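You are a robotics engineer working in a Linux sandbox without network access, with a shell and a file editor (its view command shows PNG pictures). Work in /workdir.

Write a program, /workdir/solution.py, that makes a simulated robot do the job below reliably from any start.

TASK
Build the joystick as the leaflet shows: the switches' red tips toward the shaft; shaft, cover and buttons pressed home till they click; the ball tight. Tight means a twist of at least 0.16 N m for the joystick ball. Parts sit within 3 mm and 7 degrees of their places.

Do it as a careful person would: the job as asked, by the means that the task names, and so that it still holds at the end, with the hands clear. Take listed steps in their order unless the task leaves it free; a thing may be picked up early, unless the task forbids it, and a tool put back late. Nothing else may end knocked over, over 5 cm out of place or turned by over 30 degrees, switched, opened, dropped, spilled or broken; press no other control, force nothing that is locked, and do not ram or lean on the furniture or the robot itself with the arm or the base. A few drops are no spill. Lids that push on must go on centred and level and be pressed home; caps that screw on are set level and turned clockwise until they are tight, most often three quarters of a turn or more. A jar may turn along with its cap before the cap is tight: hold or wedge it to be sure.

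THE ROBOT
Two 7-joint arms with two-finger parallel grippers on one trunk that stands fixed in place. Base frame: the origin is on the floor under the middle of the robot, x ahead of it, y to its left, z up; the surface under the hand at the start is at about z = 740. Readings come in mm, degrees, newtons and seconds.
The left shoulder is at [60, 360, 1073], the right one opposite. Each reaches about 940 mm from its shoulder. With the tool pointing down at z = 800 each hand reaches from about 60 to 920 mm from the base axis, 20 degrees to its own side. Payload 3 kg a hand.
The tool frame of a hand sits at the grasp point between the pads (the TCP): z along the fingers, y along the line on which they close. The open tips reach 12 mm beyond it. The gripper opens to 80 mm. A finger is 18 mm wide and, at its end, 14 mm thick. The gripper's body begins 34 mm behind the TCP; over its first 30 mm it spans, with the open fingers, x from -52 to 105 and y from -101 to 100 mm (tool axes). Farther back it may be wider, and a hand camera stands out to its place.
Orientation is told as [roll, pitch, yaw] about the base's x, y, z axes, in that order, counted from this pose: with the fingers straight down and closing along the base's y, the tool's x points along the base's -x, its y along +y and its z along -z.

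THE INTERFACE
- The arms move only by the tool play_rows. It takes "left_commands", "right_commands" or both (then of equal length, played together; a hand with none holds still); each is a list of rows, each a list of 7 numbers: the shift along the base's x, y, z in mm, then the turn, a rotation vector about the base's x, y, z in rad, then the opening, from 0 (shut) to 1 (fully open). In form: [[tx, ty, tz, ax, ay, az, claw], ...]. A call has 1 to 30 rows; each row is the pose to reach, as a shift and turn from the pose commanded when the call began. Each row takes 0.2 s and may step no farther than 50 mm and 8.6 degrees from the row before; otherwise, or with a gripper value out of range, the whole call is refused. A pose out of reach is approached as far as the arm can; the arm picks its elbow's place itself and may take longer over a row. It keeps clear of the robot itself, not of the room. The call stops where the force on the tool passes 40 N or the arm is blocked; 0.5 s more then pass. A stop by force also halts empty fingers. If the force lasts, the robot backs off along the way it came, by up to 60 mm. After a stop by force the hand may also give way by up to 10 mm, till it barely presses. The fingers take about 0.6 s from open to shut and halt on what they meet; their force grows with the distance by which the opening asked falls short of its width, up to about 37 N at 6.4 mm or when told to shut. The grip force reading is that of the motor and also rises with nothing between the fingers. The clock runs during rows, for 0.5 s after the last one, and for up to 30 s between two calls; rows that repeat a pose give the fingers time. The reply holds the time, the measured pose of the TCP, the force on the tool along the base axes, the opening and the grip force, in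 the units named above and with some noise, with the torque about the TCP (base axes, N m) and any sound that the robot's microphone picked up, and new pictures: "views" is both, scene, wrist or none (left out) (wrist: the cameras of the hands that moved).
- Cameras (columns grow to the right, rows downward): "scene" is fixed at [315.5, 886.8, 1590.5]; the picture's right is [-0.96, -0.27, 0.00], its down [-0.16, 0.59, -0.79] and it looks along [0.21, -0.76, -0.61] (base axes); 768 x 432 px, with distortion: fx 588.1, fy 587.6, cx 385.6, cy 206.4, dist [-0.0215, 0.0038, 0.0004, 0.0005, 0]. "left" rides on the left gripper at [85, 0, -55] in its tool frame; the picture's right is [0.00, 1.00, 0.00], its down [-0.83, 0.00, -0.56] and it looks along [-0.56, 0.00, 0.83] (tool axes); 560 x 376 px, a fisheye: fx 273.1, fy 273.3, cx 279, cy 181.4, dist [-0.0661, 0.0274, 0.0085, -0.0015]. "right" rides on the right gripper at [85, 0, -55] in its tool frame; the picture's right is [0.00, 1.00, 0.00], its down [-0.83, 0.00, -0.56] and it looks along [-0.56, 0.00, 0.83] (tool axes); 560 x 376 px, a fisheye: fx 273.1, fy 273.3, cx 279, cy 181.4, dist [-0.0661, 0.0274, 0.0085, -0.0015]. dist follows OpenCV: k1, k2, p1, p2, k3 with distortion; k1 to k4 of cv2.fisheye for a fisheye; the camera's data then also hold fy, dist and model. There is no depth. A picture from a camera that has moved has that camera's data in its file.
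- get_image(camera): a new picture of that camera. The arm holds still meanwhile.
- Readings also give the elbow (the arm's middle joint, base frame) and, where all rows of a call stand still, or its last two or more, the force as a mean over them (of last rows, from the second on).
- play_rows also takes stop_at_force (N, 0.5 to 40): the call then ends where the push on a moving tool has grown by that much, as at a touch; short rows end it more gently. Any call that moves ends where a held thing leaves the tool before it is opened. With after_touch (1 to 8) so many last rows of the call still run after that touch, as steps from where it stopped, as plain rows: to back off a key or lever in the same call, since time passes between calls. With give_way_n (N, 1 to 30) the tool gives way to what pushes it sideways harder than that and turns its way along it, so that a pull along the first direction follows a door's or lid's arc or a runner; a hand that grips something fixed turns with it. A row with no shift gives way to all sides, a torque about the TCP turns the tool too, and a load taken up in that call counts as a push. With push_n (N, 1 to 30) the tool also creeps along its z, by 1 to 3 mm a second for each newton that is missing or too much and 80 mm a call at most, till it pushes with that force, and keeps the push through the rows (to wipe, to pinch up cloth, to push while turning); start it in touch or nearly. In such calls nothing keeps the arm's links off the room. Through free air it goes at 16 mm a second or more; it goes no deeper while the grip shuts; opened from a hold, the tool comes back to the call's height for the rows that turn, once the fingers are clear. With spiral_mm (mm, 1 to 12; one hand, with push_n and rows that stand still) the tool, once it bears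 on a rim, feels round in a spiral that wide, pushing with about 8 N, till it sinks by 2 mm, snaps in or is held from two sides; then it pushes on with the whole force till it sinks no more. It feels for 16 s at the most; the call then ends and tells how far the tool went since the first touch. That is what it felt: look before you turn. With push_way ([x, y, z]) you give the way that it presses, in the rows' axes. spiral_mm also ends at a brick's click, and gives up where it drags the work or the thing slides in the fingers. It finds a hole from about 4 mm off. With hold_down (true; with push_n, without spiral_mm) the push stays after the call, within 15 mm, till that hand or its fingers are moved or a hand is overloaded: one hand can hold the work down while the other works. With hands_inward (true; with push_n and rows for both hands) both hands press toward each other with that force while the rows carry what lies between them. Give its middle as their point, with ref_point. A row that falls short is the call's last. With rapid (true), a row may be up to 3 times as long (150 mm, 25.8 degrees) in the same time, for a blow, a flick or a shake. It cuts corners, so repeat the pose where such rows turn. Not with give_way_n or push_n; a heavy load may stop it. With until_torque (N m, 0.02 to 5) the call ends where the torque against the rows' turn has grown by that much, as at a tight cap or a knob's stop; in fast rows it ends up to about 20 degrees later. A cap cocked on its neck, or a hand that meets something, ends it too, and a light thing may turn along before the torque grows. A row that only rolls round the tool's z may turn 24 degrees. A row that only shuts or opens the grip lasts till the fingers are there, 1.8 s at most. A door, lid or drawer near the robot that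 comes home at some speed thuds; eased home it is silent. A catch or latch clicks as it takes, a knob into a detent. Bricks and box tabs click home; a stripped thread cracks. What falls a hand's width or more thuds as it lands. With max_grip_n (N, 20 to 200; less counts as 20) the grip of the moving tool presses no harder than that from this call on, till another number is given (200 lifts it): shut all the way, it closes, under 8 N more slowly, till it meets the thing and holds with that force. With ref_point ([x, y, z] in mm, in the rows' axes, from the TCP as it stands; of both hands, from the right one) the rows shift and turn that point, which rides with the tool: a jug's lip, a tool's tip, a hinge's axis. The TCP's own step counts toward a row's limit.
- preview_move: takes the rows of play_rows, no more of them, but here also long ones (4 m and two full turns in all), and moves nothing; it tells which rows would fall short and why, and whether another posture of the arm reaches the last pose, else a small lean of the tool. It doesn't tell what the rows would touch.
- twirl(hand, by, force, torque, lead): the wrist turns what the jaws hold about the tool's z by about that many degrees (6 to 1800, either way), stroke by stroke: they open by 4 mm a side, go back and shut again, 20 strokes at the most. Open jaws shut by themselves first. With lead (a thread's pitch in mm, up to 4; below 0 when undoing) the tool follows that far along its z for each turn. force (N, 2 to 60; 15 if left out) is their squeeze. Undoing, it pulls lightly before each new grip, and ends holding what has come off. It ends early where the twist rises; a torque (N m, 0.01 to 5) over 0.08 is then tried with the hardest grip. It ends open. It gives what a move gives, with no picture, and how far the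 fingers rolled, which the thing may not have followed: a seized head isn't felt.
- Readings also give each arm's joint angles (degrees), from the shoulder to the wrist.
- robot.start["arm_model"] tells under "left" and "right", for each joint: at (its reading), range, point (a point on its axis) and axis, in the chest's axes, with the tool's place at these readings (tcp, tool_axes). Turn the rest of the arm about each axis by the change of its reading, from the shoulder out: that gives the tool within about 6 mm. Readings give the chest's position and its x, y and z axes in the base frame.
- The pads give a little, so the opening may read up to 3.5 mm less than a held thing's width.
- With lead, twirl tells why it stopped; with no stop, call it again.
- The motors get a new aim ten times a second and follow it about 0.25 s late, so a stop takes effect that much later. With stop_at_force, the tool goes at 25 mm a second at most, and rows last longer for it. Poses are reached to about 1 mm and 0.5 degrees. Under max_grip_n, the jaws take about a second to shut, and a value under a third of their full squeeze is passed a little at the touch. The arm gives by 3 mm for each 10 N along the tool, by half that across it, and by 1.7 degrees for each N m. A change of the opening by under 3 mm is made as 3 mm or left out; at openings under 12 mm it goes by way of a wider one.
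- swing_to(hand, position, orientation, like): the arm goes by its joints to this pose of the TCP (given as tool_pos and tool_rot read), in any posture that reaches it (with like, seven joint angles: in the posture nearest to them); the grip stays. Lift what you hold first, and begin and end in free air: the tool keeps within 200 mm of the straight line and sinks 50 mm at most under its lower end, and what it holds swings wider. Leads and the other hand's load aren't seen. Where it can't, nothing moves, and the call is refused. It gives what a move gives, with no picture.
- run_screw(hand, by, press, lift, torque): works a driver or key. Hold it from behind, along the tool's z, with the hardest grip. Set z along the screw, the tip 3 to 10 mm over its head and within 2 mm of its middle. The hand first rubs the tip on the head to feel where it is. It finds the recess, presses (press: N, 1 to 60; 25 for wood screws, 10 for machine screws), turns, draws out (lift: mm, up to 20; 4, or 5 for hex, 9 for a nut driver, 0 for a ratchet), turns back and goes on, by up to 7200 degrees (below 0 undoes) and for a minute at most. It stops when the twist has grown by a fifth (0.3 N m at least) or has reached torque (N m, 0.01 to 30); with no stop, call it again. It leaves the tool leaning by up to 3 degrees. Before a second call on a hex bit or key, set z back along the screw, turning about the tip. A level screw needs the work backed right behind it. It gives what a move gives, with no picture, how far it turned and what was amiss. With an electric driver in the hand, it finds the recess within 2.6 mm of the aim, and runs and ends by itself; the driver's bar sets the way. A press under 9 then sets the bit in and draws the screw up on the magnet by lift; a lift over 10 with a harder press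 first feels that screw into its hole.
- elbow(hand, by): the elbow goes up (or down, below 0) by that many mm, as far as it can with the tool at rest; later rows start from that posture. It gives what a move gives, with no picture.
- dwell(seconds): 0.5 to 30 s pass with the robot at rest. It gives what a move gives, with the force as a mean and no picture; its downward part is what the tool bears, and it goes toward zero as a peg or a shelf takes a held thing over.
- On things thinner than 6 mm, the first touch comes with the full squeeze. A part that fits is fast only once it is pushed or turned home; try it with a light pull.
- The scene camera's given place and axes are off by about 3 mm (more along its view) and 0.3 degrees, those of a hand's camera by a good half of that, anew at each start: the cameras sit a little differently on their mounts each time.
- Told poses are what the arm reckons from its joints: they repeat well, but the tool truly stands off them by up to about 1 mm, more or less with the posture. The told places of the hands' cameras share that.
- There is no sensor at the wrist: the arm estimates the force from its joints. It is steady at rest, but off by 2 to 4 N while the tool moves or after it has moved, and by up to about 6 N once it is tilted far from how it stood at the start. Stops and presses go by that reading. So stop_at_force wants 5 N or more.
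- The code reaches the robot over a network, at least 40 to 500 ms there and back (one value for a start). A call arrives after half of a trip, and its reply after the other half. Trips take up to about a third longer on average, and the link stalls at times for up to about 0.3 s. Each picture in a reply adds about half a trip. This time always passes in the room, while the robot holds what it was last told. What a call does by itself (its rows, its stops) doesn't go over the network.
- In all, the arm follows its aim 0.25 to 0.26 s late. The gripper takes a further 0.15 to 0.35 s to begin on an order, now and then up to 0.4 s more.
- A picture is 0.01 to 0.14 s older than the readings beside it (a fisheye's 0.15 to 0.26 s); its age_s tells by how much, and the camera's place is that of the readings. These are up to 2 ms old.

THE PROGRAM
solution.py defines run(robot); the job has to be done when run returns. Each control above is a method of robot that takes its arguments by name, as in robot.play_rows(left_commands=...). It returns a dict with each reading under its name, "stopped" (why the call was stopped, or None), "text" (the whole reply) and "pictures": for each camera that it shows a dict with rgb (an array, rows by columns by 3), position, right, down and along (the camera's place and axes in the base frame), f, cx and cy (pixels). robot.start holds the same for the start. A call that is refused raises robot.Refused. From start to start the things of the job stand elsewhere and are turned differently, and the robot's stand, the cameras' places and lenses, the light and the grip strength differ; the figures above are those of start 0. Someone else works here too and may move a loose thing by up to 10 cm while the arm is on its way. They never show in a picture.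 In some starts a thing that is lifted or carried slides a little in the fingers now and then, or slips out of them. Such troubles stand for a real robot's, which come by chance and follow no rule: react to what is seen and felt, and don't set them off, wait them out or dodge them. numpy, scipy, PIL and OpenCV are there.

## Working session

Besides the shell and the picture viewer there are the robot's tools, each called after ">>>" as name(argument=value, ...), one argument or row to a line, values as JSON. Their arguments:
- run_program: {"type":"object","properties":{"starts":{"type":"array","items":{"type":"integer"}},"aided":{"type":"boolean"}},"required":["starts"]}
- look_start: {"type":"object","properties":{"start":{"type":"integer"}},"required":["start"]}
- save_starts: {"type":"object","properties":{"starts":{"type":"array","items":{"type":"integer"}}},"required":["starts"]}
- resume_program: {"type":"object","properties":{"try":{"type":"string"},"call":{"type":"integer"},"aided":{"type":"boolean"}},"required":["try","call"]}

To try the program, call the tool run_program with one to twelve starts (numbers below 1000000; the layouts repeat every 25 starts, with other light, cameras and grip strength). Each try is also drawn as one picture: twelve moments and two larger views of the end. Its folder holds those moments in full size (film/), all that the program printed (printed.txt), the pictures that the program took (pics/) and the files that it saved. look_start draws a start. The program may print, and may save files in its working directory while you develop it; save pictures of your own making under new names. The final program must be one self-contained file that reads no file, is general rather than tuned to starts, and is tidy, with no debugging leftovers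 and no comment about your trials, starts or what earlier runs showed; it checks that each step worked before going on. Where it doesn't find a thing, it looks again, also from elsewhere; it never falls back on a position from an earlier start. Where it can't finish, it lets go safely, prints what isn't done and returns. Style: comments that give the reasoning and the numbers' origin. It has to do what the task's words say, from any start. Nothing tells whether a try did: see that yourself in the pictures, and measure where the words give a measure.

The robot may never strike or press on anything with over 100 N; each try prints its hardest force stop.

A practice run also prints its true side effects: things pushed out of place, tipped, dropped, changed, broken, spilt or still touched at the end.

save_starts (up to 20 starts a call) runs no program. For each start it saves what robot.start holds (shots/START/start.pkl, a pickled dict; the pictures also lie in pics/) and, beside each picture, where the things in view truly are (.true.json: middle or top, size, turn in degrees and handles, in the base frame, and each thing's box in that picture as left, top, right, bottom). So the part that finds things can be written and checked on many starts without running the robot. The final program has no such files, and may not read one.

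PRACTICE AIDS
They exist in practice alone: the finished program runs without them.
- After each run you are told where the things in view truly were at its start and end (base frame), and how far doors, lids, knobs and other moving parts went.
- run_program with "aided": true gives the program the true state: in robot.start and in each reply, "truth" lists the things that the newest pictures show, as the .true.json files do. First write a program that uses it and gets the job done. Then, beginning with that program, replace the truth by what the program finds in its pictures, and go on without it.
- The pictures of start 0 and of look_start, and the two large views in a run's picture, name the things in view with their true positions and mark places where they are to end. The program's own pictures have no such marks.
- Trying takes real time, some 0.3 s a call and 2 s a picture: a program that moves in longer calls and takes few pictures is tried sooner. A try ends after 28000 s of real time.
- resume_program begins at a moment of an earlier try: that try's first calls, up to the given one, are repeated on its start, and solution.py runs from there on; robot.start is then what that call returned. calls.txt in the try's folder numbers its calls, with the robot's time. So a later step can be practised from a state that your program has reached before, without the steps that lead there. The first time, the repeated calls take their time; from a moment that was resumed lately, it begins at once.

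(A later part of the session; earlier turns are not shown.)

>>> run_program(
  starts=[0,9,13,23,32,35,39,40,42,45,47,53],
  aided=true,
)

```text
start 0: the program ran to its end; ended at 1085 s after 532 calls; force stops 0; side effects: none; picture: runs/032_start0/film.png
truly, at the start (base frame, mm): micro switch middle [641.0, -324.0, 745.0], turned 133.0 degrees; micro switch middle [498.0, -168.0, 745.0], turned -47.0 degrees; micro switch middle [612.0, 77.0, 745.0], turned -50.0 degrees; micro switch middle [747.0, -156.0, 745.0], turned 49.0 degrees; centring bush middle [774.0, -78.0, 747.0], turned -137.0 degrees; dust washer middle [702.0, -324.0, 752.0], turned -108.0 degrees; shaft sleeve middle [535.0, -407.0, 746.0], turned 177.0 degrees; joystick shaft middle [721.0, -264.0, 777.0], turned -108.0 degrees; joystick cover middle [757.0, 111.0, 763.0], turned 81.0 degrees; fire button middle [605.0, 16.0, 754.0], turned -77.0 degrees; fire button middle [536.0, 125.0, 754.0], turned 123.0 degrees; joystick ball middle [562.0, 214.0, 756.0], turned 61.0 degrees; blue adapter middle [600.0, 275.0, 748.0], turned -98.0 degrees; parts block middle [712.0, -294.0, 745.0], turned -108.0 degrees; screw tin middle [695.0, 275.0, 750.0], turned -70.0 degrees; joystick base middle [630.0, -130.0, 750.0], turned -90.0 degrees
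truly, at the end (base frame, mm): micro switch middle [606.0, -103.0, 760.0], turned -96.0 degrees; micro switch middle [657.0, -108.0, 760.0], turned 84.0 degrees; micro switch middle [634.0, -80.0, 760.0], turned 174.0 degrees; micro switch middle [629.0, -131.0, 760.0], turned -7.0 degrees; centring bush middle [631.0, -106.0, 773.0], turned -142.0 degrees; dust washer middle [631.0, -106.0, 796.0], turned 9.0 degrees; shaft sleeve middle [631.0, -106.0, 804.0], turned -157.0 degrees; joystick shaft middle [631.0, -106.0, 788.0], turned -6.0 degrees; joystick cover middle [629.0, -130.0, 772.0], turned -96.0 degrees; fire button middle [603.0, -169.0, 781.0], turned -99.0 degrees; fire button middle [645.0, -174.0, 781.0], turned 87.0 degrees; joystick ball middle [631.0, -106.0, 827.0], turned 25.0 degrees; joystick base middle [629.0, -130.0, 750.0], turned -96.0 degrees; parts block middle [712.0, -294.0, 745.0], turned -108.0 degrees; leaflet middle [956.0, -91.0, 873.0], turned -96.0 degrees; white kit box inner wall middle [463.0, 460.0, 741.0], turned to 0.0 degrees (shut 90.0, open 0.0)
truly, parts that move: white kit box inner wall turns from 90 (shut) to 0 (open) degrees: 0 at the start, 0 to 0 on the way, 0 at the end; white kit box wall top turns from 90 (shut) to 0 (open) degrees: -0 at the start, -0 to -0 on the way, -0 at the end; white kit box right front ear turns from 90 (shut) to 0 (open) degrees: -0 at the start, -0 to -0 on the way, -0 at the end; white kit box front wall turns from 90 (shut) to 0 (open) degrees: -0 at the start, -0 to -0 on the way, -0 at the end; white kit box right side turns from 90 (shut) to 0 (open) degrees: 0 at the start, 0 to 0 on the way, 0 at the end
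The joystick is built.
clock 1085 real 1438 cpu 92

start 9: the program ran to its end; ended at 766 s after 439 calls; force stops 7, the hardest at 58 N; side effects: none; picture: runs/032_start9/film.png
truly, at the start (base frame, mm): micro switch middle [706.0, -343.0, 745.0], turned -22.0 degrees; micro switch middle [671.0, -221.0, 745.0], turned -14.0 degrees; micro switch middle [879.0, -148.0, 745.0], turned -46.0 degrees; micro switch middle [669.0, 13.0, 745.0], turned -79.0 degrees; centring bush middle [791.0, -461.0, 747.0], turned -164.0 degrees; dust washer middle [786.0, -362.0, 752.0], turned -124.0 degrees; shaft sleeve middle [585.0, -253.0, 746.0], turned -149.0 degrees; joystick shaft middle [821.0, -310.0, 777.0], turned -124.0 degrees; joystick cover middle [714.0, 151.0, 763.0], turned -93.0 degrees; fire button middle [884.0, -68.0, 754.0], turned 51.0 degrees; fire button middle [614.0, -7.0, 754.0], turned -87.0 degrees; joystick ball middle [590.0, -121.0, 756.0], turned -153.0 degrees; white kit box right front ear middle [660.0, 352.0, 741.0], turned to -0.0 degrees (shut 90.0, open 0.0); blue adapter middle [750.0, 275.0, 748.0], turned -98.0 degrees; white kit box right side middle [758.0, 352.0, 741.0], turned to 0.0 degrees (shut 90.0, open 0.0); white kit box inner wall middle [613.0, 460.0, 741.0], turned to 0.0 degrees (shut 90.0, open 0.0)
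truly, at the end (base frame, mm): micro switch middle [806.0, -106.0, 760.0], turned 90.0 degrees; micro switch middle [780.0, -81.0, 760.0], turned 180.0 degrees; micro switch middle [755.0, -106.0, 760.0], turned -90.0 degrees; micro switch middle [780.0, -131.0, 760.0], turned 0.0 degrees; centring bush middle [791.0, -461.0, 747.0], turned -164.0 degrees; dust washer middle [786.0, -362.0, 752.0], turned -124.0 degrees; shaft sleeve middle [585.0, -253.0, 746.0], turned -149.0 degrees; joystick shaft middle [780.0, -106.0, 788.0], turned 0.0 degrees; joystick cover middle [714.0, 151.0, 763.0], turned -93.0 degrees; fire button middle [659.0, -75.0, 754.0], turned 171.0 degrees; fire button middle [614.0, -7.0, 754.0], turned -87.0 degrees; joystick ball middle [590.0, -121.0, 756.0], turned -153.0 degrees; parts block middle [804.0, -336.0, 745.0], turned -124.0 degrees; leaflet middle [1048.0, -253.0, 873.0], turned -83.0 degrees; white kit box inner wall middle [613.0, 460.0, 741.0], turned to 0.0 degrees (shut 90.0, open 0.0); white kit box wall top middle [638.0, 460.0, 741.0], turned to -0.0 degrees (shut 90.0, open 0.0)
truly, parts that move: white kit box right front ear turns from 90 (shut) to 0 (open) degrees: -0 at the start, -0 to -0 on the way, -0 at the end; white kit box right side turns from 90 (shut) to 0 (open) degrees: 0 at the start, 0 to 0 on the way, 0 at the end; white kit box inner wall turns from 90 (shut) to 0 (open) degrees: 0 at the start, 0 to 0 on the way, 0 at the end; white kit box wall top turns from 90 (shut) to 0 (open) degrees: -0 at the start, -0 to -0 on the way, -0 at the end
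Stopped, as the right arm was stopped: stopped in row 1 (right hand): the force on the tool passed its limit at 57 N (the readings are from after the stop); the commanded pose is now the measured one. Not done: bush, cover, button 1, button 2, washer, sleeve, ball
clock 766 real 1007 cpu 160

start 13: the program ran to its end; ended at 866 s after 427 calls; force stops 0; side effects: none; picture: runs/032_start13/film.png
truly, at the start (base frame, mm): micro switch middle [735.0, -339.0, 745.0], turned 172.0 degrees; micro switch middle [879.0, -194.0, 745.0], turned -155.0 degrees; micro switch middle [579.0, -146.0, 745.0], turned -53.0 degrees; micro switch middle [670.0, -252.0, 745.0], turned -55.0 degrees; centring bush middle [650.0, -437.0, 747.0], turned -21.0 degrees; dust washer middle [901.0, -453.0, 752.0], turned -55.0 degrees; shaft sleeve middle [584.0, -422.0, 746.0], turned -134.0 degrees; joystick shaft middle [866.0, -401.0, 777.0], turned -55.0 degrees; joystick cover middle [830.0, -24.0, 763.0], turned -45.0 degrees; fire button middle [692.0, -87.0, 754.0], turned 180.0 degrees; fire button middle [617.0, 76.0, 754.0], turned 29.0 degrees; joystick ball middle [601.0, -331.0, 756.0], turned -64.0 degrees
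truly, at the end (base frame, mm): micro switch middle [785.0, -181.0, 760.0], turned 172.0 degrees; micro switch middle [756.0, -202.0, 760.0], turned -99.0 degrees; micro switch middle [806.0, -210.0, 760.0], turned 82.0 degrees; micro switch middle [777.0, -231.0, 760.0], turned -9.0 degrees; centring bush middle [781.0, -206.0, 773.0], turned -14.0 degrees; dust washer middle [781.0, -206.0, 796.0], turned 7.0 degrees; shaft sleeve middle [781.0, -207.0, 804.0], turned -127.0 degrees; joystick shaft middle [781.0, -206.0, 788.0], turned -8.0 degrees; joystick cover middle [778.0, -230.0, 772.0], turned -98.0 degrees; fire button middle [792.0, -275.0, 781.0], turned 156.0 degrees; fire button middle [751.0, -268.0, 781.0], turned -10.0 degrees; joystick ball middle [781.0, -206.0, 827.0], turned -57.0 degrees; joystick base middle [778.0, -230.0, 750.0], turned -98.0 degrees; parts block middle [884.0, -427.0, 745.0], turned -55.0 degrees; leaflet middle [1101.0, -149.0, 873.0], turned -101.0 degrees; blue adapter middle [750.0, 175.0, 748.0], turned -98.0 degrees
truly, parts that move: white kit box inner wall turns from 90 (shut) to 0 (open) degrees: 0 at the start, 0 to 0 on the way, 0 at the end; white kit box wall top turns from 90 (shut) to 0 (open) degrees: -0 at the start, -0 to -0 on the way, -0 at the end; white kit box right front ear turns from 90 (shut) to 0 (open) degrees: -0 at the start, -0 to -0 on the way, -0 at the end; white kit box right back ear turns from 90 (shut) to 0 (open) degrees: 0 at the start, 0 to 0 on the way, 0 at the end; white kit box right side turns from 90 (shut) to 0 (open) degrees: 0 at the start, 0 to 0 on the way, 0 at the end
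The joystick is built.
clock 866 real 1164 cpu 41

start 23: the program ran to its end; ended at 1089 s after 487 calls; force stops 0; side effects: none; picture: runs/032_start23/film.png
truly, at the start (base frame, mm): micro switch middle [554.0, -212.0, 745.0], turned -95.0 degrees; micro switch middle [592.0, -266.0, 745.0], turned 107.0 degrees; micro switch middle [532.0, -326.0, 745.0], turned 122.0 degrees; micro switch middle [893.0, -442.0, 745.0], turned -63.0 degrees; centring bush middle [628.0, -360.0, 747.0], turned 1.0 degrees; dust washer middle [739.0, -458.0, 752.0], turned -60.0 degrees; shaft sleeve middle [558.0, -402.0, 746.0], turned -149.0 degrees; joystick shaft middle [707.0, -403.0, 777.0], turned -60.0 degrees; joystick cover middle [803.0, 27.0, 763.0], turned 114.0 degrees; fire button middle [821.0, -103.0, 754.0], turned -169.0 degrees; fire button middle [543.0, 20.0, 754.0], turned -56.0 degrees; joystick ball middle [811.0, -341.0, 756.0], turned 2.0 degrees; blue adapter middle [700.0, 175.0, 748.0], turned -98.0 degrees; parts block middle [723.0, -430.0, 745.0], turned -60.0 degrees; joystick base middle [730.0, -230.0, 750.0], turned -90.0 degrees; white kit box right front ear middle [610.0, 252.0, 741.0], turned to -0.0 degrees (shut 90.0, open 0.0)
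truly, at the end (base frame, mm): micro switch middle [730.0, -231.0, 760.0], turned -2.0 degrees; micro switch middle [756.0, -207.0, 760.0], turned 89.0 degrees; micro switch middle [732.0, -181.0, 760.0], turned 178.0 degrees; micro switch middle [706.0, -205.0, 760.0], turned -92.0 degrees; centring bush middle [731.0, -206.0, 773.0], turned 14.0 degrees; dust washer middle [731.0, -206.0, 796.0], turned 13.0 degrees; shaft sleeve middle [731.0, -206.0, 804.0], turned -135.0 degrees; joystick shaft middle [731.0, -206.0, 788.0], turned -2.0 degrees; joystick cover middle [730.0, -230.0, 772.0], turned -92.0 degrees; fire button middle [707.0, -271.0, 781.0], turned 54.0 degrees; fire button middle [749.0, -273.0, 781.0], turned -87.0 degrees; joystick ball middle [731.0, -206.0, 827.0], turned 16.0 degrees; joystick base middle [730.0, -230.0, 750.0], turned -92.0 degrees; parts block middle [723.0, -430.0, 745.0], turned -60.0 degrees; leaflet middle [1032.0, -168.0, 873.0], turned -87.0 degrees; white kit box inner wall middle [563.0, 360.0, 741.0], turned to 0.0 degrees (shut 90.0, open 0.0)
truly, parts that move: white kit box right front ear turns from 90 (shut) to 0 (open) degrees: -0 at the start, -0 to -0 on the way, -0 at the end; white kit box inner wall turns from 90 (shut) to 0 (open) degrees: 0 at the start, 0 to 0 on the way, 0 at the end; white kit box wall top turns from 90 (shut) to 0 (open) degrees: -0 at the start, -0 to -0 on the way, -0 at the end; white kit box front wall turns from 90 (shut) to 0 (open) degrees: -0 at the start, -0 to -0 on the way, -0 at the end; white kit box right side turns from 90 (shut) to 0 (open) degrees: 0 at the start, 0 to 0 on the way, 0 at the end; white kit box right back ear turns from 90 (shut) to 0 (open) degrees: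 0 at the start, 0 to 0 on the way, 0 at the end
The joystick is built.
clock 1089 real 1374 cpu 43

start 32: the program ran to its end; ended at 1381 s after 779 calls; force stops 0; side effects: none; picture: runs/032_start32/film.png
truly, at the start (base frame, mm): micro switch middle [689.0, -308.0, 745.0], turned -54.0 degrees; micro switch middle [921.0, -219.0, 745.0], turned 121.0 degrees; micro switch middle [599.0, -320.0, 745.0], turned 93.0 degrees; micro switch middle [593.0, -246.0, 745.0], turned 34.0 degrees; centring bush middle [736.0, -332.0, 747.0], turned 126.0 degrees; dust washer middle [803.0, -310.0, 752.0], turned -85.0 degrees; shaft sleeve middle [613.0, -108.0, 746.0], turned 69.0 degrees; joystick shaft middle [798.0, -248.0, 777.0], turned -85.0 degrees; joystick cover middle [840.0, 124.0, 763.0], turned -65.0 degrees; fire button middle [643.0, -40.0, 754.0], turned 38.0 degrees; fire button middle [784.0, 0.0, 754.0], turned 87.0 degrees; joystick ball middle [621.0, 97.0, 756.0], turned -43.0 degrees; blue adapter middle [750.0, 275.0, 748.0], turned -98.0 degrees; white kit box right front ear middle [660.0, 352.0, 741.0], turned to -0.0 degrees (shut 90.0, open 0.0); screw tin middle [845.0, 275.0, 750.0], turned -70.0 degrees; white kit box right side middle [758.0, 352.0, 741.0], turned to 0.0 degrees (shut 90.0, open 0.0)
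truly, at the end (base frame, mm): micro switch middle [755.0, -105.0, 760.0], turned -90.0 degrees; micro switch middle [781.0, -80.0, 760.0], turned 179.0 degrees; micro switch middle [780.0, -131.0, 760.0], turned -1.0 degrees; micro switch middle [806.0, -105.0, 760.0], turned 89.0 degrees; centring bush middle [781.0, -105.0, 773.0], turned 147.0 degrees; dust washer middle [781.0, -105.0, 796.0], turned -2.0 degrees; shaft sleeve middle [780.0, -105.0, 804.0], turned 70.0 degrees; joystick shaft middle [780.0, -105.0, 788.0], turned -1.0 degrees; joystick cover middle [780.0, -129.0, 772.0], turned -91.0 degrees; fire button middle [800.0, -171.0, 781.0], turned 23.0 degrees; fire button middle [758.0, -171.0, 781.0], turned 71.0 degrees; joystick ball middle [780.0, -105.0, 827.0], turned -60.0 degrees; joystick base middle [780.0, -129.0, 750.0], turned -91.0 degrees; parts block middle [800.0, -279.0, 745.0], turned -85.0 degrees; leaflet middle [1105.0, -114.0, 873.0], turned -104.0 degrees; blue adapter middle [750.0, 275.0, 748.0], turned -98.0 degrees
truly, parts that move: white kit box right front ear turns from 90 (shut) to 0 (open) degrees: -0 at the start, -0 to -0 on the way, -0 at the end; white kit box right side turns from 90 (shut) to 0 (open) degrees: 0 at the start, 0 to 0 on the way, 0 at the end; white kit box inner wall turns from 90 (shut) to 0 (open) degrees: 0 at the start, 0 to 0 on the way, 0 at the end; white kit box wall top turns from 90 (shut) to 0 (open) degrees: -0 at the start, -0 to -0 on the way, -0 at the end; white kit box right back ear turns from 90 (shut) to 0 (open) degrees: 0 at the start, 0 to 0 on the way, 0 at the end
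The joystick is built.
clock 1381 real 1754 cpu 130

start 35: the program ran to its end; ended at 1001 s after 486 calls; force stops 0; side effects: none; picture: runs/032_start35/film.png
truly, at the start (base frame, mm): micro switch middle [646.0, -324.0, 745.0], turned 1.0 degrees; micro switch middle [573.0, -256.0, 745.0], turned 150.0 degrees; micro switch middle [715.0, -363.0, 745.0], turned -174.0 degrees; micro switch middle [775.0, -310.0, 745.0], turned 151.0 degrees; centring bush middle [690.0, -152.0, 747.0], turned 150.0 degrees; dust washer middle [849.0, -407.0, 752.0], turned -124.0 degrees; shaft sleeve middle [672.0, -408.0, 746.0], turned -5.0 degrees; joystick shaft middle [884.0, -355.0, 777.0], turned -124.0 degrees; joystick cover middle [792.0, 32.0, 763.0], turned -126.0 degrees; fire button middle [625.0, -209.0, 754.0], turned -85.0 degrees; fire button middle [896.0, -107.0, 754.0], turned 153.0 degrees; joystick ball middle [606.0, 11.0, 756.0], turned 83.0 degrees; blue adapter middle [750.0, 225.0, 748.0], turned -98.0 degrees; joystick base middle [780.0, -180.0, 750.0], turned -90.0 degrees; white kit box right front ear middle [660.0, 302.0, 741.0], turned to -0.0 degrees (shut 90.0, open 0.0)
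truly, at the end (base frame, mm): micro switch middle [806.0, -156.0, 760.0], turned 88.0 degrees; micro switch middle [781.0, -130.0, 760.0], turned 179.0 degrees; micro switch middle [780.0, -181.0, 760.0], turned -2.0 degrees; micro switch middle [755.0, -155.0, 760.0], turned -91.0 degrees; centring bush middle [781.0, -156.0, 773.0], turned 146.0 degrees; dust washer middle [781.0, -156.0, 796.0], turned 18.0 degrees; shaft sleeve middle [781.0, -156.0, 804.0], turned 11.0 degrees; joystick shaft middle [781.0, -156.0, 788.0], turned -2.0 degrees; joystick cover middle [780.0, -180.0, 772.0], turned -91.0 degrees; fire button middle [800.0, -222.0, 781.0], turned -87.0 degrees; fire button middle [758.0, -221.0, 781.0], turned 136.0 degrees; joystick ball middle [781.0, -156.0, 827.0], turned 67.0 degrees; joystick base middle [780.0, -180.0, 750.0], turned -91.0 degrees; parts block middle [867.0, -381.0, 745.0], turned -124.0 degrees; leaflet middle [1108.0, -172.0, 873.0], turned -105.0 degrees; blue adapter middle [750.0, 225.0, 748.0], turned -98.0 degrees
truly, parts that move: white kit box right front ear turns from 90 (shut) to 0 (open) degrees: -0 at the start, -0 to -0 on the way, -0 at the end; white kit box inner wall turns from 90 (shut) to 0 (open) degrees: 0 at the start, 0 to 0 on the way, 0 at the end; white kit box wall top turns from 90 (shut) to 0 (open) degrees: -0 at the start, -0 to -0 on the way, -0 at the end; white kit box front wall turns from 90 (shut) to 0 (open) degrees: -0 at the start, -0 to -0 on the way, -0 at the end; white kit box right back ear turns from 90 (shut) to 0 (open) degrees: 0 at the start, 0 to 0 on the way, 0 at the end; white kit box right side turns from 90 (shut) to 0 (open) degrees: 0 at the start, 0 to 0 on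 the way, 0 at the end
The joystick is built.
clock 1000 real 1300 cpu 64

start 39: the program ran to its end; ended at 1125 s after 560 calls; force stops 0; side effects: none; picture: runs/032_start39/film.png
truly, at the start (base frame, mm): micro switch middle [847.0, -192.0, 745.0], turned 98.0 degrees; micro switch middle [641.0, -143.0, 745.0], turned -94.0 degrees; micro switch middle [624.0, -436.0, 745.0], turned -70.0 degrees; micro switch middle [606.0, -31.0, 745.0], turned 101.0 degrees; centring bush middle [575.0, -474.0, 747.0], turned -100.0 degrees; dust washer middle [832.0, -468.0, 752.0], turned -65.0 degrees; shaft sleeve middle [637.0, -188.0, 746.0], turned -25.0 degrees; joystick shaft middle [805.0, -411.0, 777.0], turned -65.0 degrees; joystick cover middle [721.0, -32.0, 763.0], turned -172.0 degrees; fire button middle [596.0, 25.0, 754.0], turned 76.0 degrees; fire button middle [756.0, 68.0, 754.0], turned 83.0 degrees; joystick ball middle [861.0, -131.0, 756.0], turned -78.0 degrees; joystick base middle [730.0, -230.0, 750.0], turned -90.0 degrees; parts block middle [818.0, -440.0, 745.0], turned -65.0 degrees; blue adapter middle [700.0, 175.0, 748.0], turned -98.0 degrees; white kit box right front ear middle [610.0, 252.0, 741.0], turned to -0.0 degrees (shut 90.0, open 0.0)
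truly, at the end (base frame, mm): micro switch middle [754.0, -211.0, 760.0], turned 84.0 degrees; micro switch middle [704.0, -205.0, 760.0], turned -96.0 degrees; micro switch middle [727.0, -233.0, 760.0], turned -6.0 degrees; micro switch middle [732.0, -183.0, 760.0], turned 174.0 degrees; centring bush middle [729.0, -208.0, 773.0], turned -73.0 degrees; dust washer middle [730.0, -208.0, 796.0], turned 10.0 degrees; shaft sleeve middle [729.0, -208.0, 804.0], turned -31.0 degrees; joystick shaft middle [729.0, -208.0, 788.0], turned -6.0 degrees; joystick cover middle [727.0, -232.0, 772.0], turned -96.0 degrees; fire button middle [743.0, -276.0, 781.0], turned 40.0 degrees; fire button middle [701.0, -271.0, 781.0], turned 62.0 degrees; joystick ball middle [729.0, -208.0, 827.0], turned -84.0 degrees; joystick base middle [727.0, -232.0, 750.0], turned -96.0 degrees; parts block middle [818.0, -440.0, 745.0], turned -65.0 degrees; leaflet middle [1038.0, -315.0, 873.0], turned -84.0 degrees; white kit box inner wall middle [563.0, 360.0, 741.0], turned to 0.0 degrees (shut 90.0, open 0.0)
truly, parts that move: white kit box right front ear turns from 90 (shut) to 0 (open) degrees: -0 at the start, -0 to -0 on the way, -0 at the end; white kit box inner wall turns from 90 (shut) to 0 (open) degrees: 0 at the start, 0 to 0 on the way, 0 at the end; white kit box wall top turns from 90 (shut) to 0 (open) degrees: -0 at the start, -0 to -0 on the way, -0 at the end; white kit box front wall turns from 90 (shut) to 0 (open) degrees: -0 at the start, -0 to -0 on the way, -0 at the end; white kit box right side turns from 90 (shut) to 0 (open) degrees: 0 at the start, 0 to 0 on the way, 0 at the end; white kit box right back ear turns from 90 (shut) to 0 (open) degrees: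 0 at the start, 0 to 0 on the way, 0 at the end
The joystick is built.
clock 1125 real 1455 cpu 76

start 40: the program ran to its end; ended at 1467 s after 689 calls; force stops 6, the hardest at 47 N; side effects: none; picture: runs/032_start40/film.png
truly, at the start (base frame, mm): micro switch middle [601.0, -108.0, 745.0], turned 38.0 degrees; micro switch middle [694.0, -469.0, 745.0], turned 134.0 degrees; micro switch middle [598.0, -42.0, 745.0], turned -74.0 degrees; micro switch middle [837.0, -79.0, 745.0], turned 24.0 degrees; centring bush middle [850.0, -200.0, 747.0], turned -46.0 degrees; dust washer middle [747.0, -352.0, 752.0], turned -92.0 degrees; shaft sleeve middle [677.0, -356.0, 746.0], turned 4.0 degrees; joystick shaft middle [749.0, -289.0, 777.0], turned -92.0 degrees; joystick cover middle [814.0, 61.0, 763.0], turned 85.0 degrees; fire button middle [744.0, 212.0, 754.0], turned -31.0 degrees; fire button middle [544.0, -95.0, 754.0], turned -34.0 degrees; joystick ball middle [606.0, 99.0, 756.0], turned 59.0 degrees; parts block middle [748.0, -321.0, 745.0], turned -92.0 degrees; joystick base middle [730.0, -130.0, 750.0], turned -90.0 degrees; blue adapter middle [700.0, 275.0, 748.0], turned -98.0 degrees; white kit box right front ear middle [610.0, 352.0, 741.0], turned to -0.0 degrees (shut 90.0, open 0.0)
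truly, at the end (base frame, mm): dust washer middle [731.0, -105.0, 796.0], turned 16.0 degrees; shaft sleeve middle [731.0, -105.0, 804.0], turned 19.0 degrees; joystick cover middle [730.0, -129.0, 772.0], turned -90.0 degrees; fire button middle [709.0, -171.0, 781.0], turned -46.0 degrees; fire button middle [751.0, -171.0, 781.0], turned -49.0 degrees; joystick ball middle [730.0, -105.0, 827.0], turned 44.0 degrees; joystick base middle [730.0, -129.0, 750.0], turned -90.0 degrees; parts block middle [748.0, -320.0, 745.0], turned -92.0 degrees; leaflet middle [1043.0, -102.0, 873.0], turned -106.0 degrees; white kit box inner wall middle [563.0, 460.0, 741.0], turned to 0.0 degrees (shut 90.0, open 0.0); white kit box wall top middle [587.0, 460.0, 741.0], turned to -0.0 degrees (shut 90.0, open 0.0); blue adapter middle [700.0, 275.0, 748.0], turned -98.0 degrees; screw tin middle [795.0, 275.0, 750.0], turned -70.0 degrees; white kit box right front ear middle [610.0, 352.0, 741.0], turned to -0.0 degrees (shut 90.0, open 0.0); white kit box front wall middle [612.0, 460.0, 741.0], turned to -0.0 degrees (shut 90.0, open 0.0); white kit box left front ear middle [610.0, 568.0, 741.0], turned to -0.0 degrees (shut 90.0, open 0.0)
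truly, parts that move: white kit box right front ear turns from 90 (shut) to 0 (open) degrees: -0 at the start, -0 to -0 on the way, -0 at the end; white kit box inner wall turns from 90 (shut) to 0 (open) degrees: 0 at the start, 0 to 0 on the way, 0 at the end; white kit box wall top turns from 90 (shut) to 0 (open) degrees: -0 at the start, -0 to -0 on the way, -0 at the end; white kit box right side turns from 90 (shut) to 0 (open) degrees: 0 at the start, 0 to 0 on the way, 0 at the end; white kit box right back ear turns from 90 (shut) to 0 (open) degrees: 0 at the start, 0 to 0 on the way, 0 at the end; white kit box front wall turns from 90 (shut) to 0 (open) degrees: -0 at the start, -0 to -0 on the way, -0 at the end; white kit box left front ear turns from 90 (shut) to 0 (open) degrees: -0 at the start, -0 to -0 on the way, -0 at the end
The joystick is built.
clock 1467 real 1821 cpu 208

start 42: the program ran to its end; ended at 938 s after 442 calls; force stops 0; side effects: none; picture: runs/032_start42/film.png
truly, at the start (base frame, mm): micro switch middle [640.0, -14.0, 745.0], turned -79.0 degrees; micro switch middle [617.0, -264.0, 745.0], turned -4.0 degrees; micro switch middle [518.0, 15.0, 745.0], turned 163.0 degrees; micro switch middle [598.0, -401.0, 745.0], turned 134.0 degrees; centring bush middle [821.0, -141.0, 747.0], turned 131.0 degrees; dust washer middle [786.0, -323.0, 752.0], turned -104.0 degrees; shaft sleeve middle [608.0, -143.0, 746.0], turned 52.0 degrees; joystick shaft middle [801.0, -261.0, 777.0], turned -104.0 degrees; joystick cover middle [839.0, 88.0, 763.0], turned 43.0 degrees; fire button middle [836.0, -88.0, 754.0], turned 20.0 degrees; fire button middle [702.0, 59.0, 754.0], turned 163.0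 degrees; joystick ball middle [631.0, -96.0, 756.0], turned 98.0 degrees; parts block middle [793.0, -292.0, 745.0], turned -104.0 degrees; joystick base middle [730.0, -130.0, 750.0], turned -90.0 degrees; blue adapter middle [700.0, 275.0, 748.0], turned -98.0 degrees; white kit box right front ear middle [610.0, 352.0, 741.0], turned to -0.0 degrees (shut 90.0, open 0.0)
truly, at the end (base frame, mm): micro switch middle [729.0, -131.0, 760.0], turned -5.0 degrees; micro switch middle [756.0, -108.0, 760.0], turned 86.0 degrees; micro switch middle [706.0, -104.0, 760.0], turned -95.0 degrees; micro switch middle [733.0, -81.0, 760.0], turned 175.0 degrees; dust washer middle [731.0, -106.0, 796.0], turned 11.0 degrees; shaft sleeve middle [731.0, -106.0, 804.0], turned 47.0 degrees; joystick shaft middle [731.0, -106.0, 788.0], turned -5.0 degrees; joystick cover middle [729.0, -130.0, 772.0], turned -95.0 degrees; fire button middle [747.0, -173.0, 781.0], turned 31.0 degrees; fire button middle [705.0, -170.0, 781.0], turned 143.0 degrees; joystick ball middle [731.0, -106.0, 828.0], turned 95.0 degrees; joystick base middle [729.0, -130.0, 750.0], turned -95.0 degrees; parts block middle [793.0, -292.0, 745.0], turned -104.0 degrees; leaflet middle [995.0, -263.0, 873.0], turned -85.0 degrees; white kit box inner wall middle [563.0, 460.0, 741.0], turned to 0.0 degrees (shut 90.0, open 0.0); white kit box wall top middle [588.0, 460.0, 741.0], turned to -0.0 degrees (shut 90.0, open 0.0)
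truly, parts that move: white kit box right front ear turns from 90 (shut) to 0 (open) degrees: -0 at the start, -0 to -0 on the way, -0 at the end; white kit box inner wall turns from 90 (shut) to 0 (open) degrees: 0 at the start, 0 to 0 on the way, 0 at the end; white kit box wall top turns from 90 (shut) to 0 (open) degrees: -0 at the start, -0 to -0 on the way, -0 at the end; white kit box right back ear turns from 90 (shut) to 0 (open) degrees: 0 at the start, 0 to 0 on the way, 0 at the end; white kit box right side turns from 90 (shut) to 0 (open) degrees: 0 at the start, 0 to 0 on the way, 0 at the end
The joystick is built.
clock 938 real 1226 cpu 40

start 45: the program ran to its end; ended at 997 s after 507 calls; force stops 0; side effects: none; picture: runs/032_start45/film.png
truly, at the start (base frame, mm): micro switch middle [628.0, -328.0, 745.0], turned 86.0 degrees; micro switch middle [526.0, -15.0, 745.0], turned 70.0 degrees; micro switch middle [572.0, -320.0, 745.0], turned -12.0 degrees; micro switch middle [537.0, -377.0, 745.0], turned 129.0 degrees; centring bush middle [479.0, -21.0, 747.0], turned 94.0 degrees; dust washer middle [683.0, -361.0, 752.0], turned -88.0 degrees; shaft sleeve middle [525.0, -211.0, 746.0], turned 176.0 degrees; joystick shaft middle [681.0, -298.0, 777.0], turned -88.0 degrees; joystick cover middle [566.0, 112.0, 763.0], turned -111.0 degrees; fire button middle [562.0, -155.0, 754.0], turned 79.0 degrees; fire button middle [516.0, -79.0, 754.0], turned -64.0 degrees; joystick ball middle [815.0, 75.0, 756.0], turned -147.0 degrees; parts block middle [682.0, -329.0, 745.0], turned -88.0 degrees; joystick base middle [680.0, -130.0, 750.0], turned -90.0 degrees
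truly, at the end (base frame, mm): micro switch middle [707.0, -108.0, 760.0], turned 86.0 degrees; micro switch middle [683.0, -81.0, 760.0], turned 176.0 degrees; micro switch middle [679.0, -131.0, 760.0], turned -5.0 degrees; micro switch middle [656.0, -104.0, 760.0], turned -94.0 degrees; centring bush middle [681.0, -106.0, 773.0], turned 71.0 degrees; dust washer middle [681.0, -106.0, 796.0], turned 22.0 degrees; shaft sleeve middle [681.0, -106.0, 804.0], turned 174.0 degrees; joystick shaft middle [681.0, -106.0, 788.0], turned -4.0 degrees; joystick cover middle [680.0, -130.0, 772.0], turned -94.0 degrees; fire button middle [698.0, -173.0, 781.0], turned 75.0 degrees; fire button middle [656.0, -170.0, 781.0], turned -83.0 degrees; joystick ball middle [681.0, -106.0, 827.0], turned 134.0 degrees; joystick base middle [680.0, -130.0, 750.0], turned -94.0 degrees; parts block middle [682.0, -329.0, 745.0], turned -88.0 degrees; leaflet middle [928.0, -233.0, 873.0], turned -107.0 degrees; white kit box inner wall middle [513.0, 460.0, 741.0], turned to 0.0 degrees (shut 90.0, open 0.0)
truly, parts that move: white kit box inner wall turns from 90 (shut) to 0 (open) degrees: 0 at the start, 0 to 0 on the way, 0 at the end; white kit box wall top turns from 90 (shut) to 0 (open) degrees: -0 at the start, -0 to -0 on the way, -0 at the end; white kit box right front ear turns from 90 (shut) to 0 (open) degrees: -0 at the start, -0 to -0 on the way, -0 at the end; white kit box right side turns from 90 (shut) to 0 (open) degrees: 0 at the start, 0 to 0 on the way, 0 at the end; white kit box right back ear turns from 90 (shut) to 0 (open) degrees: 0 at the start, 0 to 0 on the way, 0 at the end
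The joystick is built.
clock 997 real 1316 cpu 62

start 47: the program ran to its end; ended at 956 s after 509 calls; force stops 0; side effects: none; picture: runs/032_start47/film.png
truly, at the start (base frame, mm): micro switch middle [575.0, 3.0, 745.0], turned -48.0 degrees; micro switch middle [809.0, -256.0, 745.0], turned -51.0 degrees; micro switch middle [613.0, 58.0, 745.0], turned 0.0 degrees; micro switch middle [876.0, -301.0, 745.0], turned 126.0 degrees; centring bush middle [524.0, -82.0, 747.0], turned 179.0 degrees; dust washer middle [783.0, -378.0, 752.0], turned -100.0 degrees; shaft sleeve middle [586.0, -384.0, 746.0], turned -78.0 degrees; joystick shaft middle [795.0, -316.0, 777.0], turned -100.0 degrees; joystick cover middle [774.0, 149.0, 763.0], turned -161.0 degrees; fire button middle [593.0, -59.0, 754.0], turned 52.0 degrees; fire button middle [715.0, -9.0, 754.0], turned -141.0 degrees; joystick ball middle [597.0, -153.0, 756.0], turned -139.0 degrees; parts block middle [789.0, -347.0, 745.0], turned -100.0 degrees; joystick base middle [730.0, -130.0, 750.0], turned -90.0 degrees; blue adapter middle [700.0, 275.0, 748.0], turned -98.0 degrees; white kit box right front ear middle [610.0, 352.0, 741.0], turned to -0.0 degrees (shut 90.0, open 0.0)
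truly, at the end (base frame, mm): micro switch middle [754.0, -108.0, 760.0], turned 86.0 degrees; dust washer middle [729.0, -106.0, 796.0], turned 11.0 degrees; shaft sleeve middle [729.0, -106.0, 804.0], turned -52.0 degrees; joystick cover middle [727.0, -130.0, 772.0], turned -94.0 degrees; fire button middle [703.0, -171.0, 781.0], turned 33.0 degrees; fire button middle [745.0, -174.0, 781.0], turned -160.0 degrees; joystick ball middle [728.0, -106.0, 827.0], turned -143.0 degrees; joystick base middle [727.0, -130.0, 750.0], turned -94.0 degrees; parts block middle [789.0, -347.0, 745.0], turned -100.0 degrees; leaflet middle [1042.0, -176.0, 873.0], turned -101.0 degrees; blue adapter middle [700.0, 275.0, 748.0], turned -98.0 degrees; screw tin middle [795.0, 275.0, 750.0], turned -70.0 degrees
truly, parts that move: white kit box right front ear turns from 90 (shut) to 0 (open) degrees: -0 at the start, -0 to -0 on the way, -0 at the end; white kit box inner wall turns from 90 (shut) to 0 (open) degrees: 0 at the start, 0 to 0 on the way, 0 at the end; white kit box wall top turns from 90 (shut) to 0 (open) degrees: -0 at the start, -0 to -0 on the way, -0 at the end; white kit box right back ear turns from 90 (shut) to 0 (open) degrees: 0 at the start, 0 to 0 on the way, 0 at the end; white kit box right lid wing turns from 90 (shut) to 0 (open) degrees: 0 at the start, 0 to 0 on the way, 0 at the end; white kit box right side turns from 90 (shut) to 0 (open) degrees: 0 at the start, 0 to 0 on the way, 0 at the end
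The joystick is built.
clock 956 real 1330 cpu 60

start 53: the program ran to its end; ended at 930 s after 494 calls; force stops 0; side effects: none; picture: runs/032_start53/film.png
truly, at the start (base frame, mm): micro switch middle [578.0, -316.0, 745.0], turned -132.0 degrees; micro switch middle [654.0, -507.0, 745.0], turned -120.0 degrees; micro switch middle [643.0, -35.0, 745.0], turned -7.0 degrees; micro switch middle [827.0, -289.0, 745.0], turned -83.0 degrees; centring bush middle [572.0, -248.0, 747.0], turned 86.0 degrees; dust washer middle [759.0, -509.0, 752.0], turned -90.0 degrees; shaft sleeve middle [850.0, -361.0, 746.0], turned -73.0 degrees; joystick shaft middle [759.0, -446.0, 777.0], turned -90.0 degrees; joystick cover middle [796.0, 1.0, 763.0], turned 21.0 degrees; fire button middle [836.0, -182.0, 754.0], turned -178.0 degrees; fire button middle [855.0, -243.0, 754.0], turned -179.0 degrees; joystick ball middle [612.0, -439.0, 756.0], turned -66.0 degrees; white kit box right front ear middle [610.0, 202.0, 741.0], turned to -0.0 degrees (shut 90.0, open 0.0); blue adapter middle [700.0, 125.0, 748.0], turned -98.0 degrees; white kit box inner wall middle [563.0, 310.0, 741.0], turned to 0.0 degrees (shut 90.0, open 0.0); white kit box right side middle [708.0, 202.0, 741.0], turned to 0.0 degrees (shut 90.0, open 0.0)
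truly, at the end (base frame, mm): micro switch middle [757.0, -260.0, 760.0], turned 79.0 degrees; micro switch middle [727.0, -280.0, 760.0], turned -11.0 degrees; micro switch middle [706.0, -251.0, 760.0], turned -101.0 degrees; micro switch middle [736.0, -231.0, 760.0], turned 169.0 degrees; centring bush middle [732.0, -256.0, 773.0], turned 78.0 degrees; dust washer middle [731.0, -255.0, 796.0], turned 5.0 degrees; shaft sleeve middle [732.0, -255.0, 804.0], turned -70.0 degrees; joystick shaft middle [731.0, -256.0, 788.0], turned -10.0 degrees; joystick cover middle [727.0, -279.0, 772.0], turned -101.0 degrees; fire button middle [698.0, -317.0, 781.0], turned 156.0 degrees; fire button middle [740.0, -325.0, 781.0], turned 154.0 degrees; joystick ball middle [731.0, -256.0, 827.0], turned -62.0 degrees; joystick base middle [727.0, -279.0, 750.0], turned -101.0 degrees; parts block middle [759.0, -477.0, 745.0], turned -90.0 degrees; leaflet middle [1055.0, -287.0, 873.0], turned -86.0 degrees; white kit box inner wall middle [563.0, 310.0, 741.0], turned to 0.0 degrees (shut 90.0, open 0.0)
truly, parts that move: white kit box right front ear turns from 90 (shut) to 0 (open) degrees: -0 at the start, -0 to -0 on the way, -0 at the end; white kit box inner wall turns from 90 (shut) to 0 (open) degrees: 0 at the start, 0 to 0 on the way, 0 at the end; white kit box right side turns from 90 (shut) to 0 (open) degrees: 0 at the start, 0 to 0 on the way, 0 at the end; white kit box wall top turns from 90 (shut) to 0 (open) degrees: -0 at the start, -0 to -0 on the way, -0 at the end; white kit box left front ear turns from 90 (shut) to 0 (open) degrees: -0 at the start, -0 to -0 on the way, -0 at the end; white kit box front wall turns from 90 (shut) to 0 (open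) degrees: -0 at the start, -0 to -0 on the way, -0 at the end; white kit box right back ear turns from 90 (shut) to 0 (open) degrees: 0 at the start, 0 to 0 on the way, 0 at the end
The joystick is built.
clock 930 real 1284 cpu 67
```

```bash
cd /workdir; cp -r src src_032; python3 dev/summ.py runs/032_* | sed 's/| swi/|s/g; s/ s\.[0-9][0-9]//g; s/ s1.00//g; s/tw720//g' | cut -c1-900; grep -v " \(again\|base\|gap\|seated\) " runs/032_start9/log.txt | cut -c1-220 | tail -32
```

```text
032_start0 |s1 -0.2 |s2 -0.1 |s3 -0.1 |s4 0.1 | sha 2.4 p1.0/1 | bus 43 43 1.5 | cov <<cover: the cover slipped out of the fingers>> <<cover: the cover slipped out of the fingers>> 0.9 p-2.0/1 | but1 2.1 p-1.0/1 | but2 0.8 p-1.9/1 | was 14 14 1.4 | sle 11 11 11 -0.6 | bal -0.6    tw2 [twist 0.40 0.31 2]
032_start13 Frswi |s1 -0.0 |s2 -0.0 |s3 0.1 |s4 -0.1 | sha 2.7 p1.3/1 | bus 2.4 | cov 0.7 p-2.0/1 | but1 1.5 p-1.8/1 | but2 1.9 p0.4/1 | was 3.8 | sle -0.6 | bal -0.0    tw1 [twist 0.56 0.50 0]
032_start23 Frbut Frswi |s1 B.54 0.1 |s2 0.2 |s3 0.1 |s4 -0.0 | sha 2.4 p1.2/1 | bus 42 43 1.7 | cov Frcov 0.7 p-0.7/1 | but1 15 2.1 p0.8/1 | but2 15 1.7 p0.7/1 | was 1.8 | sle 11 11 11 -0.2 | bal -0.4    tw2 [twist 0.35 0.43 1]
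032_start32 Frbut Frswi |s1 -0.0 |s2 2.5 6.8 2.6 |s3 <<switch 3: the fingers did not close on the switch as they should>> B.50 0.2 |s4 3.1 4.0 0.1 | sha 2.3 p1.2/1 | bus 43 43 43 44 SP 2.0 | cov <<cover: the cover is not where it was put>> Frcov <<cover: the right arm falls short of [802. 128. 825.]>> Frcov 1.1 p-0.4/1 | but1 2.3 p1.0/1 | but2 1.6 p0.5/1 | was 14 1.0 | sle <<sleeve: the sleeve slipped out of the fingers>> <<sleeve: the sleeve slipped out of the fingers>> -0.5 | bal -0.4   tw679 [twist 0.53 0.43 0]
032_start35 Frbut <<far parts: the right arm falls short of [ 897. -107.  804.]>> Frbut |s1 -0.3 |s2 -0.1 |s3 -0.2 |s4 0.3 | sha 2.4 p0.9/1 | bus 1.7 | cov Frcov 0.9 p-0.5/1 | but1 1.8 p-1.8/1 | but2 1.9 p-1.7/1 | was 1.1 | sle -0.9 | bal -0.4   tw674 [twist 0.66 0.65 0]
032_start39 Frbal Frswi |s1 B.51 0.1 |s2 -0.1 |s3 Frswi <<switch 3: the fingers did not close on the switch as they should>> -0.2 |s4 Frswi 0.1 | sha 2.6 p1.3/1 | bus 43 43 43 43 SP 1.8 | cov 0.7 p-3.4/1 | but1 1.9 p0.1/1 | but2 Frbut 1.4 p-1.8/1 | was 13 0.9 | sle -0.7 | bal -0.3    tw2 [twist 0.39 0.33 0]
032_start40 Frbus Frswi |s1 0.3 |s2 0.3 |s3 -0.2 |s4 Frswi <<switch 4: the right arm was stopped: stopped in row 21 (right hand): the force on the tool>> Frswi <<switch 4: the right arm was stopped: stopped in row 21 (right hand): the force on the tool>> Frswi <<switch 4: the right arm was stopped: stopped in row 21 (right hand): the force on the tool>> Frswi <<switch 4: the right arm was stopped: stopped in row 21 (right hand): the force on the tool>> Frswi <<switch 4: the right arm was stopped: stopped in row 1 (right hand): the force on the tool >> Frswi <<switch 4: the right arm was stopped: stopped in row 21 (right hand): the force on the tool>> Frswi 0.0 | sha 2.3 p0.9/1 | bus 2.0 | cov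 Frcov 0.9 p-0.5/1 | but1 2.3 p1.0/1 | but2 Flbut 2.1 p0.8/1 | was 0.9 | sle -0.6 | bal -0.4   tw674 [twist 0.33 0.36 0]
032_start42 Frbut |s1 B.52 0.2 |s2 B.54 -0.1 |s3 0.1 |s4 -0.0 | sha 2.6 p1.1/1 | bus 1.4 | cov Frcov 0.5 p-3.2/1 | but1 1.5 p-1.9/1 | but2 15 1.8 p0.5/1 | was 0.2 | sle -0.5 | bal -0.5    tw2 [twist 0.25 0.32 0]
032_start45 Frbal |s1 0.1 |s2 <<switch 2: the fingers did not close on the switch as they should>> -0.3 |s3 -1.0 |s4 Frswi 0.3 | sha 2.8 p1.5/1 | bus 1.5 | cov 0.9 p-0.4/1 | but1 1.5 p-2.9/1 | but2 1.7 p-2.7/1 | was 14 14 13 1.2 | sle 10 -1.1 | bal -0.5    tw2 [twist 0.50 0.46 2]
032_start47 Frswi |s1 -0.2 |s2 2.4 3.8 -0.2 |s3 -1.0 |s4 2.8 3.7 3.0 3.1 3.3 SP -0.2 | sha 2.5 p1.2/1 | bus 2.2 | cov Flcov <<cover: the cover is no longer where it was>> Flcov 0.9 p-0.5/1 | but1 1.6 p-2.4/1 | but2 1.9 p-1.5/1 | was 1.3 | sle -0.5 | bal -0.2    tw2 [twist 0.25 0.31 1]
032_start53 Frbut |s1 -0.2 |s2 0.3 |s3 -0.2 |s4 <<switch 4: the fingers did not close on the switch as they should>> -0.2 | sha 3.1 p1.5/1 | bus 43 44 43 43 SP 1.1 | cov 0.6 p-1.0/1 | but1 1.9 p0.5/1 | but2 1.7 p0.1/1 | was 14 14 14 14 SP 1.0 | sle -0.9 | bal -0.2    tw1 [twist 0.71 0.62 1]
032_start9 Frbut Frswi |s1 B.50 0.2 |s2 -0.1 |s3 -0.2 |s4 0.1 | sha 2.6 p1.2/1 | bus <<bush: the right arm was stopped: stopped in row 1 (right hand): the force on the tool pass>> <<bush: the right arm was stopped: stopped in row 1 (right hand): the force on the tool pass>> <<bush: the right arm was stopped: stopped in row 1 (right hand): the force on the tool pass>> <<bush: the right arm was stopped: stopped in row 1 (right hand): the force on the tool pass>> <<bush: the right arm was stopped: stopped in row 1 (right hand): the force on the tool pass>> <<bush: the right arm was stopped: stopped in row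 1 (right hand): the force on the tool pass>> <<bush: the right arm was stopped: stopped in row 1 (right hand): the force on the tool pass>> <<Stopped, as the right arm was stopped: stopped in row 1 (right hand): the force on the too>>
 101 v12 fetch right button(882.9,-68.5,740.5 y0.0 t0.0 s0.85) 30 27.40 [659.75, -75.39, 740.5] 0.00
 136 v14 fetch right switch(877.1,-148.8,740.5 y-45.7 t0.0 s0.90) 20 26.90 [734.75, -270.39, 740.5] 0.00
== switch 1 #91 t=165
== switch 2 #121 t=199
== switch 3 #150 t=239
== switch 4 #179 t=284
== shaft #205 t=324
   #228 play_rows stopped in row 15 (right hand): the force on the tool changed by as much as was asked; the commanded pose now lies on the row's line, as far along as  heard: snap
 361 v40 pressed [0.62, -0.06, 1.2] 1
== bush #230 t=364
   #239 play_rows stopped in row 1 (right hand): the force on the tool passed its limit at 52 N (the readings are from after the stop); the commanded pose is now the me
bush: the right arm was stopped: stopped in row 1 (right hand): the force on the tool passed its limit at 52 N (the readings are from after the stop); the commanded pose is now the measured one
   #273 play_rows stopped in row 1 (right hand): the force on the tool passed its limit at 48 N (the readings are from after the stop); the commanded pose is now the me
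bush: the right arm was stopped: stopped in row 1 (right hand): the force on the tool passed its limit at 48 N (the readings are from after the stop); the commanded pose is now the measured one
   #306 play_rows stopped in row 1 (right hand): the force on the tool passed its limit at 58 N (the readings are from after the stop); the commanded pose is now the me
bush: the right arm was stopped: stopped in row 1 (right hand): the force on the tool passed its limit at 58 N (the readings are from after the stop); the commanded pose is now the measured one
   #340 play_rows stopped in row 1 (right hand): the force on the tool passed its limit at 46 N (the readings are from after the stop); the commanded pose is now the me
bush: the right arm was stopped: stopped in row 1 (right hand): the force on the tool passed its limit at 46 N (the readings are from after the stop); the commanded pose is now the measured one
   #373 play_rows stopped in row 1 (right hand): the force on the tool passed its limit at 57 N (the readings are from after the stop); the commanded pose is now the me
bush: the right arm was stopped: stopped in row 1 (right hand): the force on the tool passed its limit at 57 N (the readings are from after the stop); the commanded pose is now the measured one
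   #406 play_rows stopped in row 1 (right hand): the force on the tool passed its limit at 46 N (the readings are from after the stop); the commanded pose is now the me
bush: the right arm was stopped: stopped in row 1 (right hand): the force on the tool passed its limit at 46 N (the readings are from after the stop); the commanded pose is now the measured one
   #439 play_rows stopped in row 1 (right hand): the force on the tool passed its limit at 57 N (the readings are from after the stop); the commanded pose is now the me
bush: the right arm was stopped: stopped in row 1 (right hand): the force on the tool passed its limit at 57 N (the readings are from after the stop); the commanded pose is now the measured one
Stopped, as the right arm was stopped: stopped in row 1 (right hand): the force on the tool passed its limit at 57 N (the readings are from after the stop); the commanded pose is now the measured one. Not done: bush, cov
clock 766 real 1007 cpu 160
```

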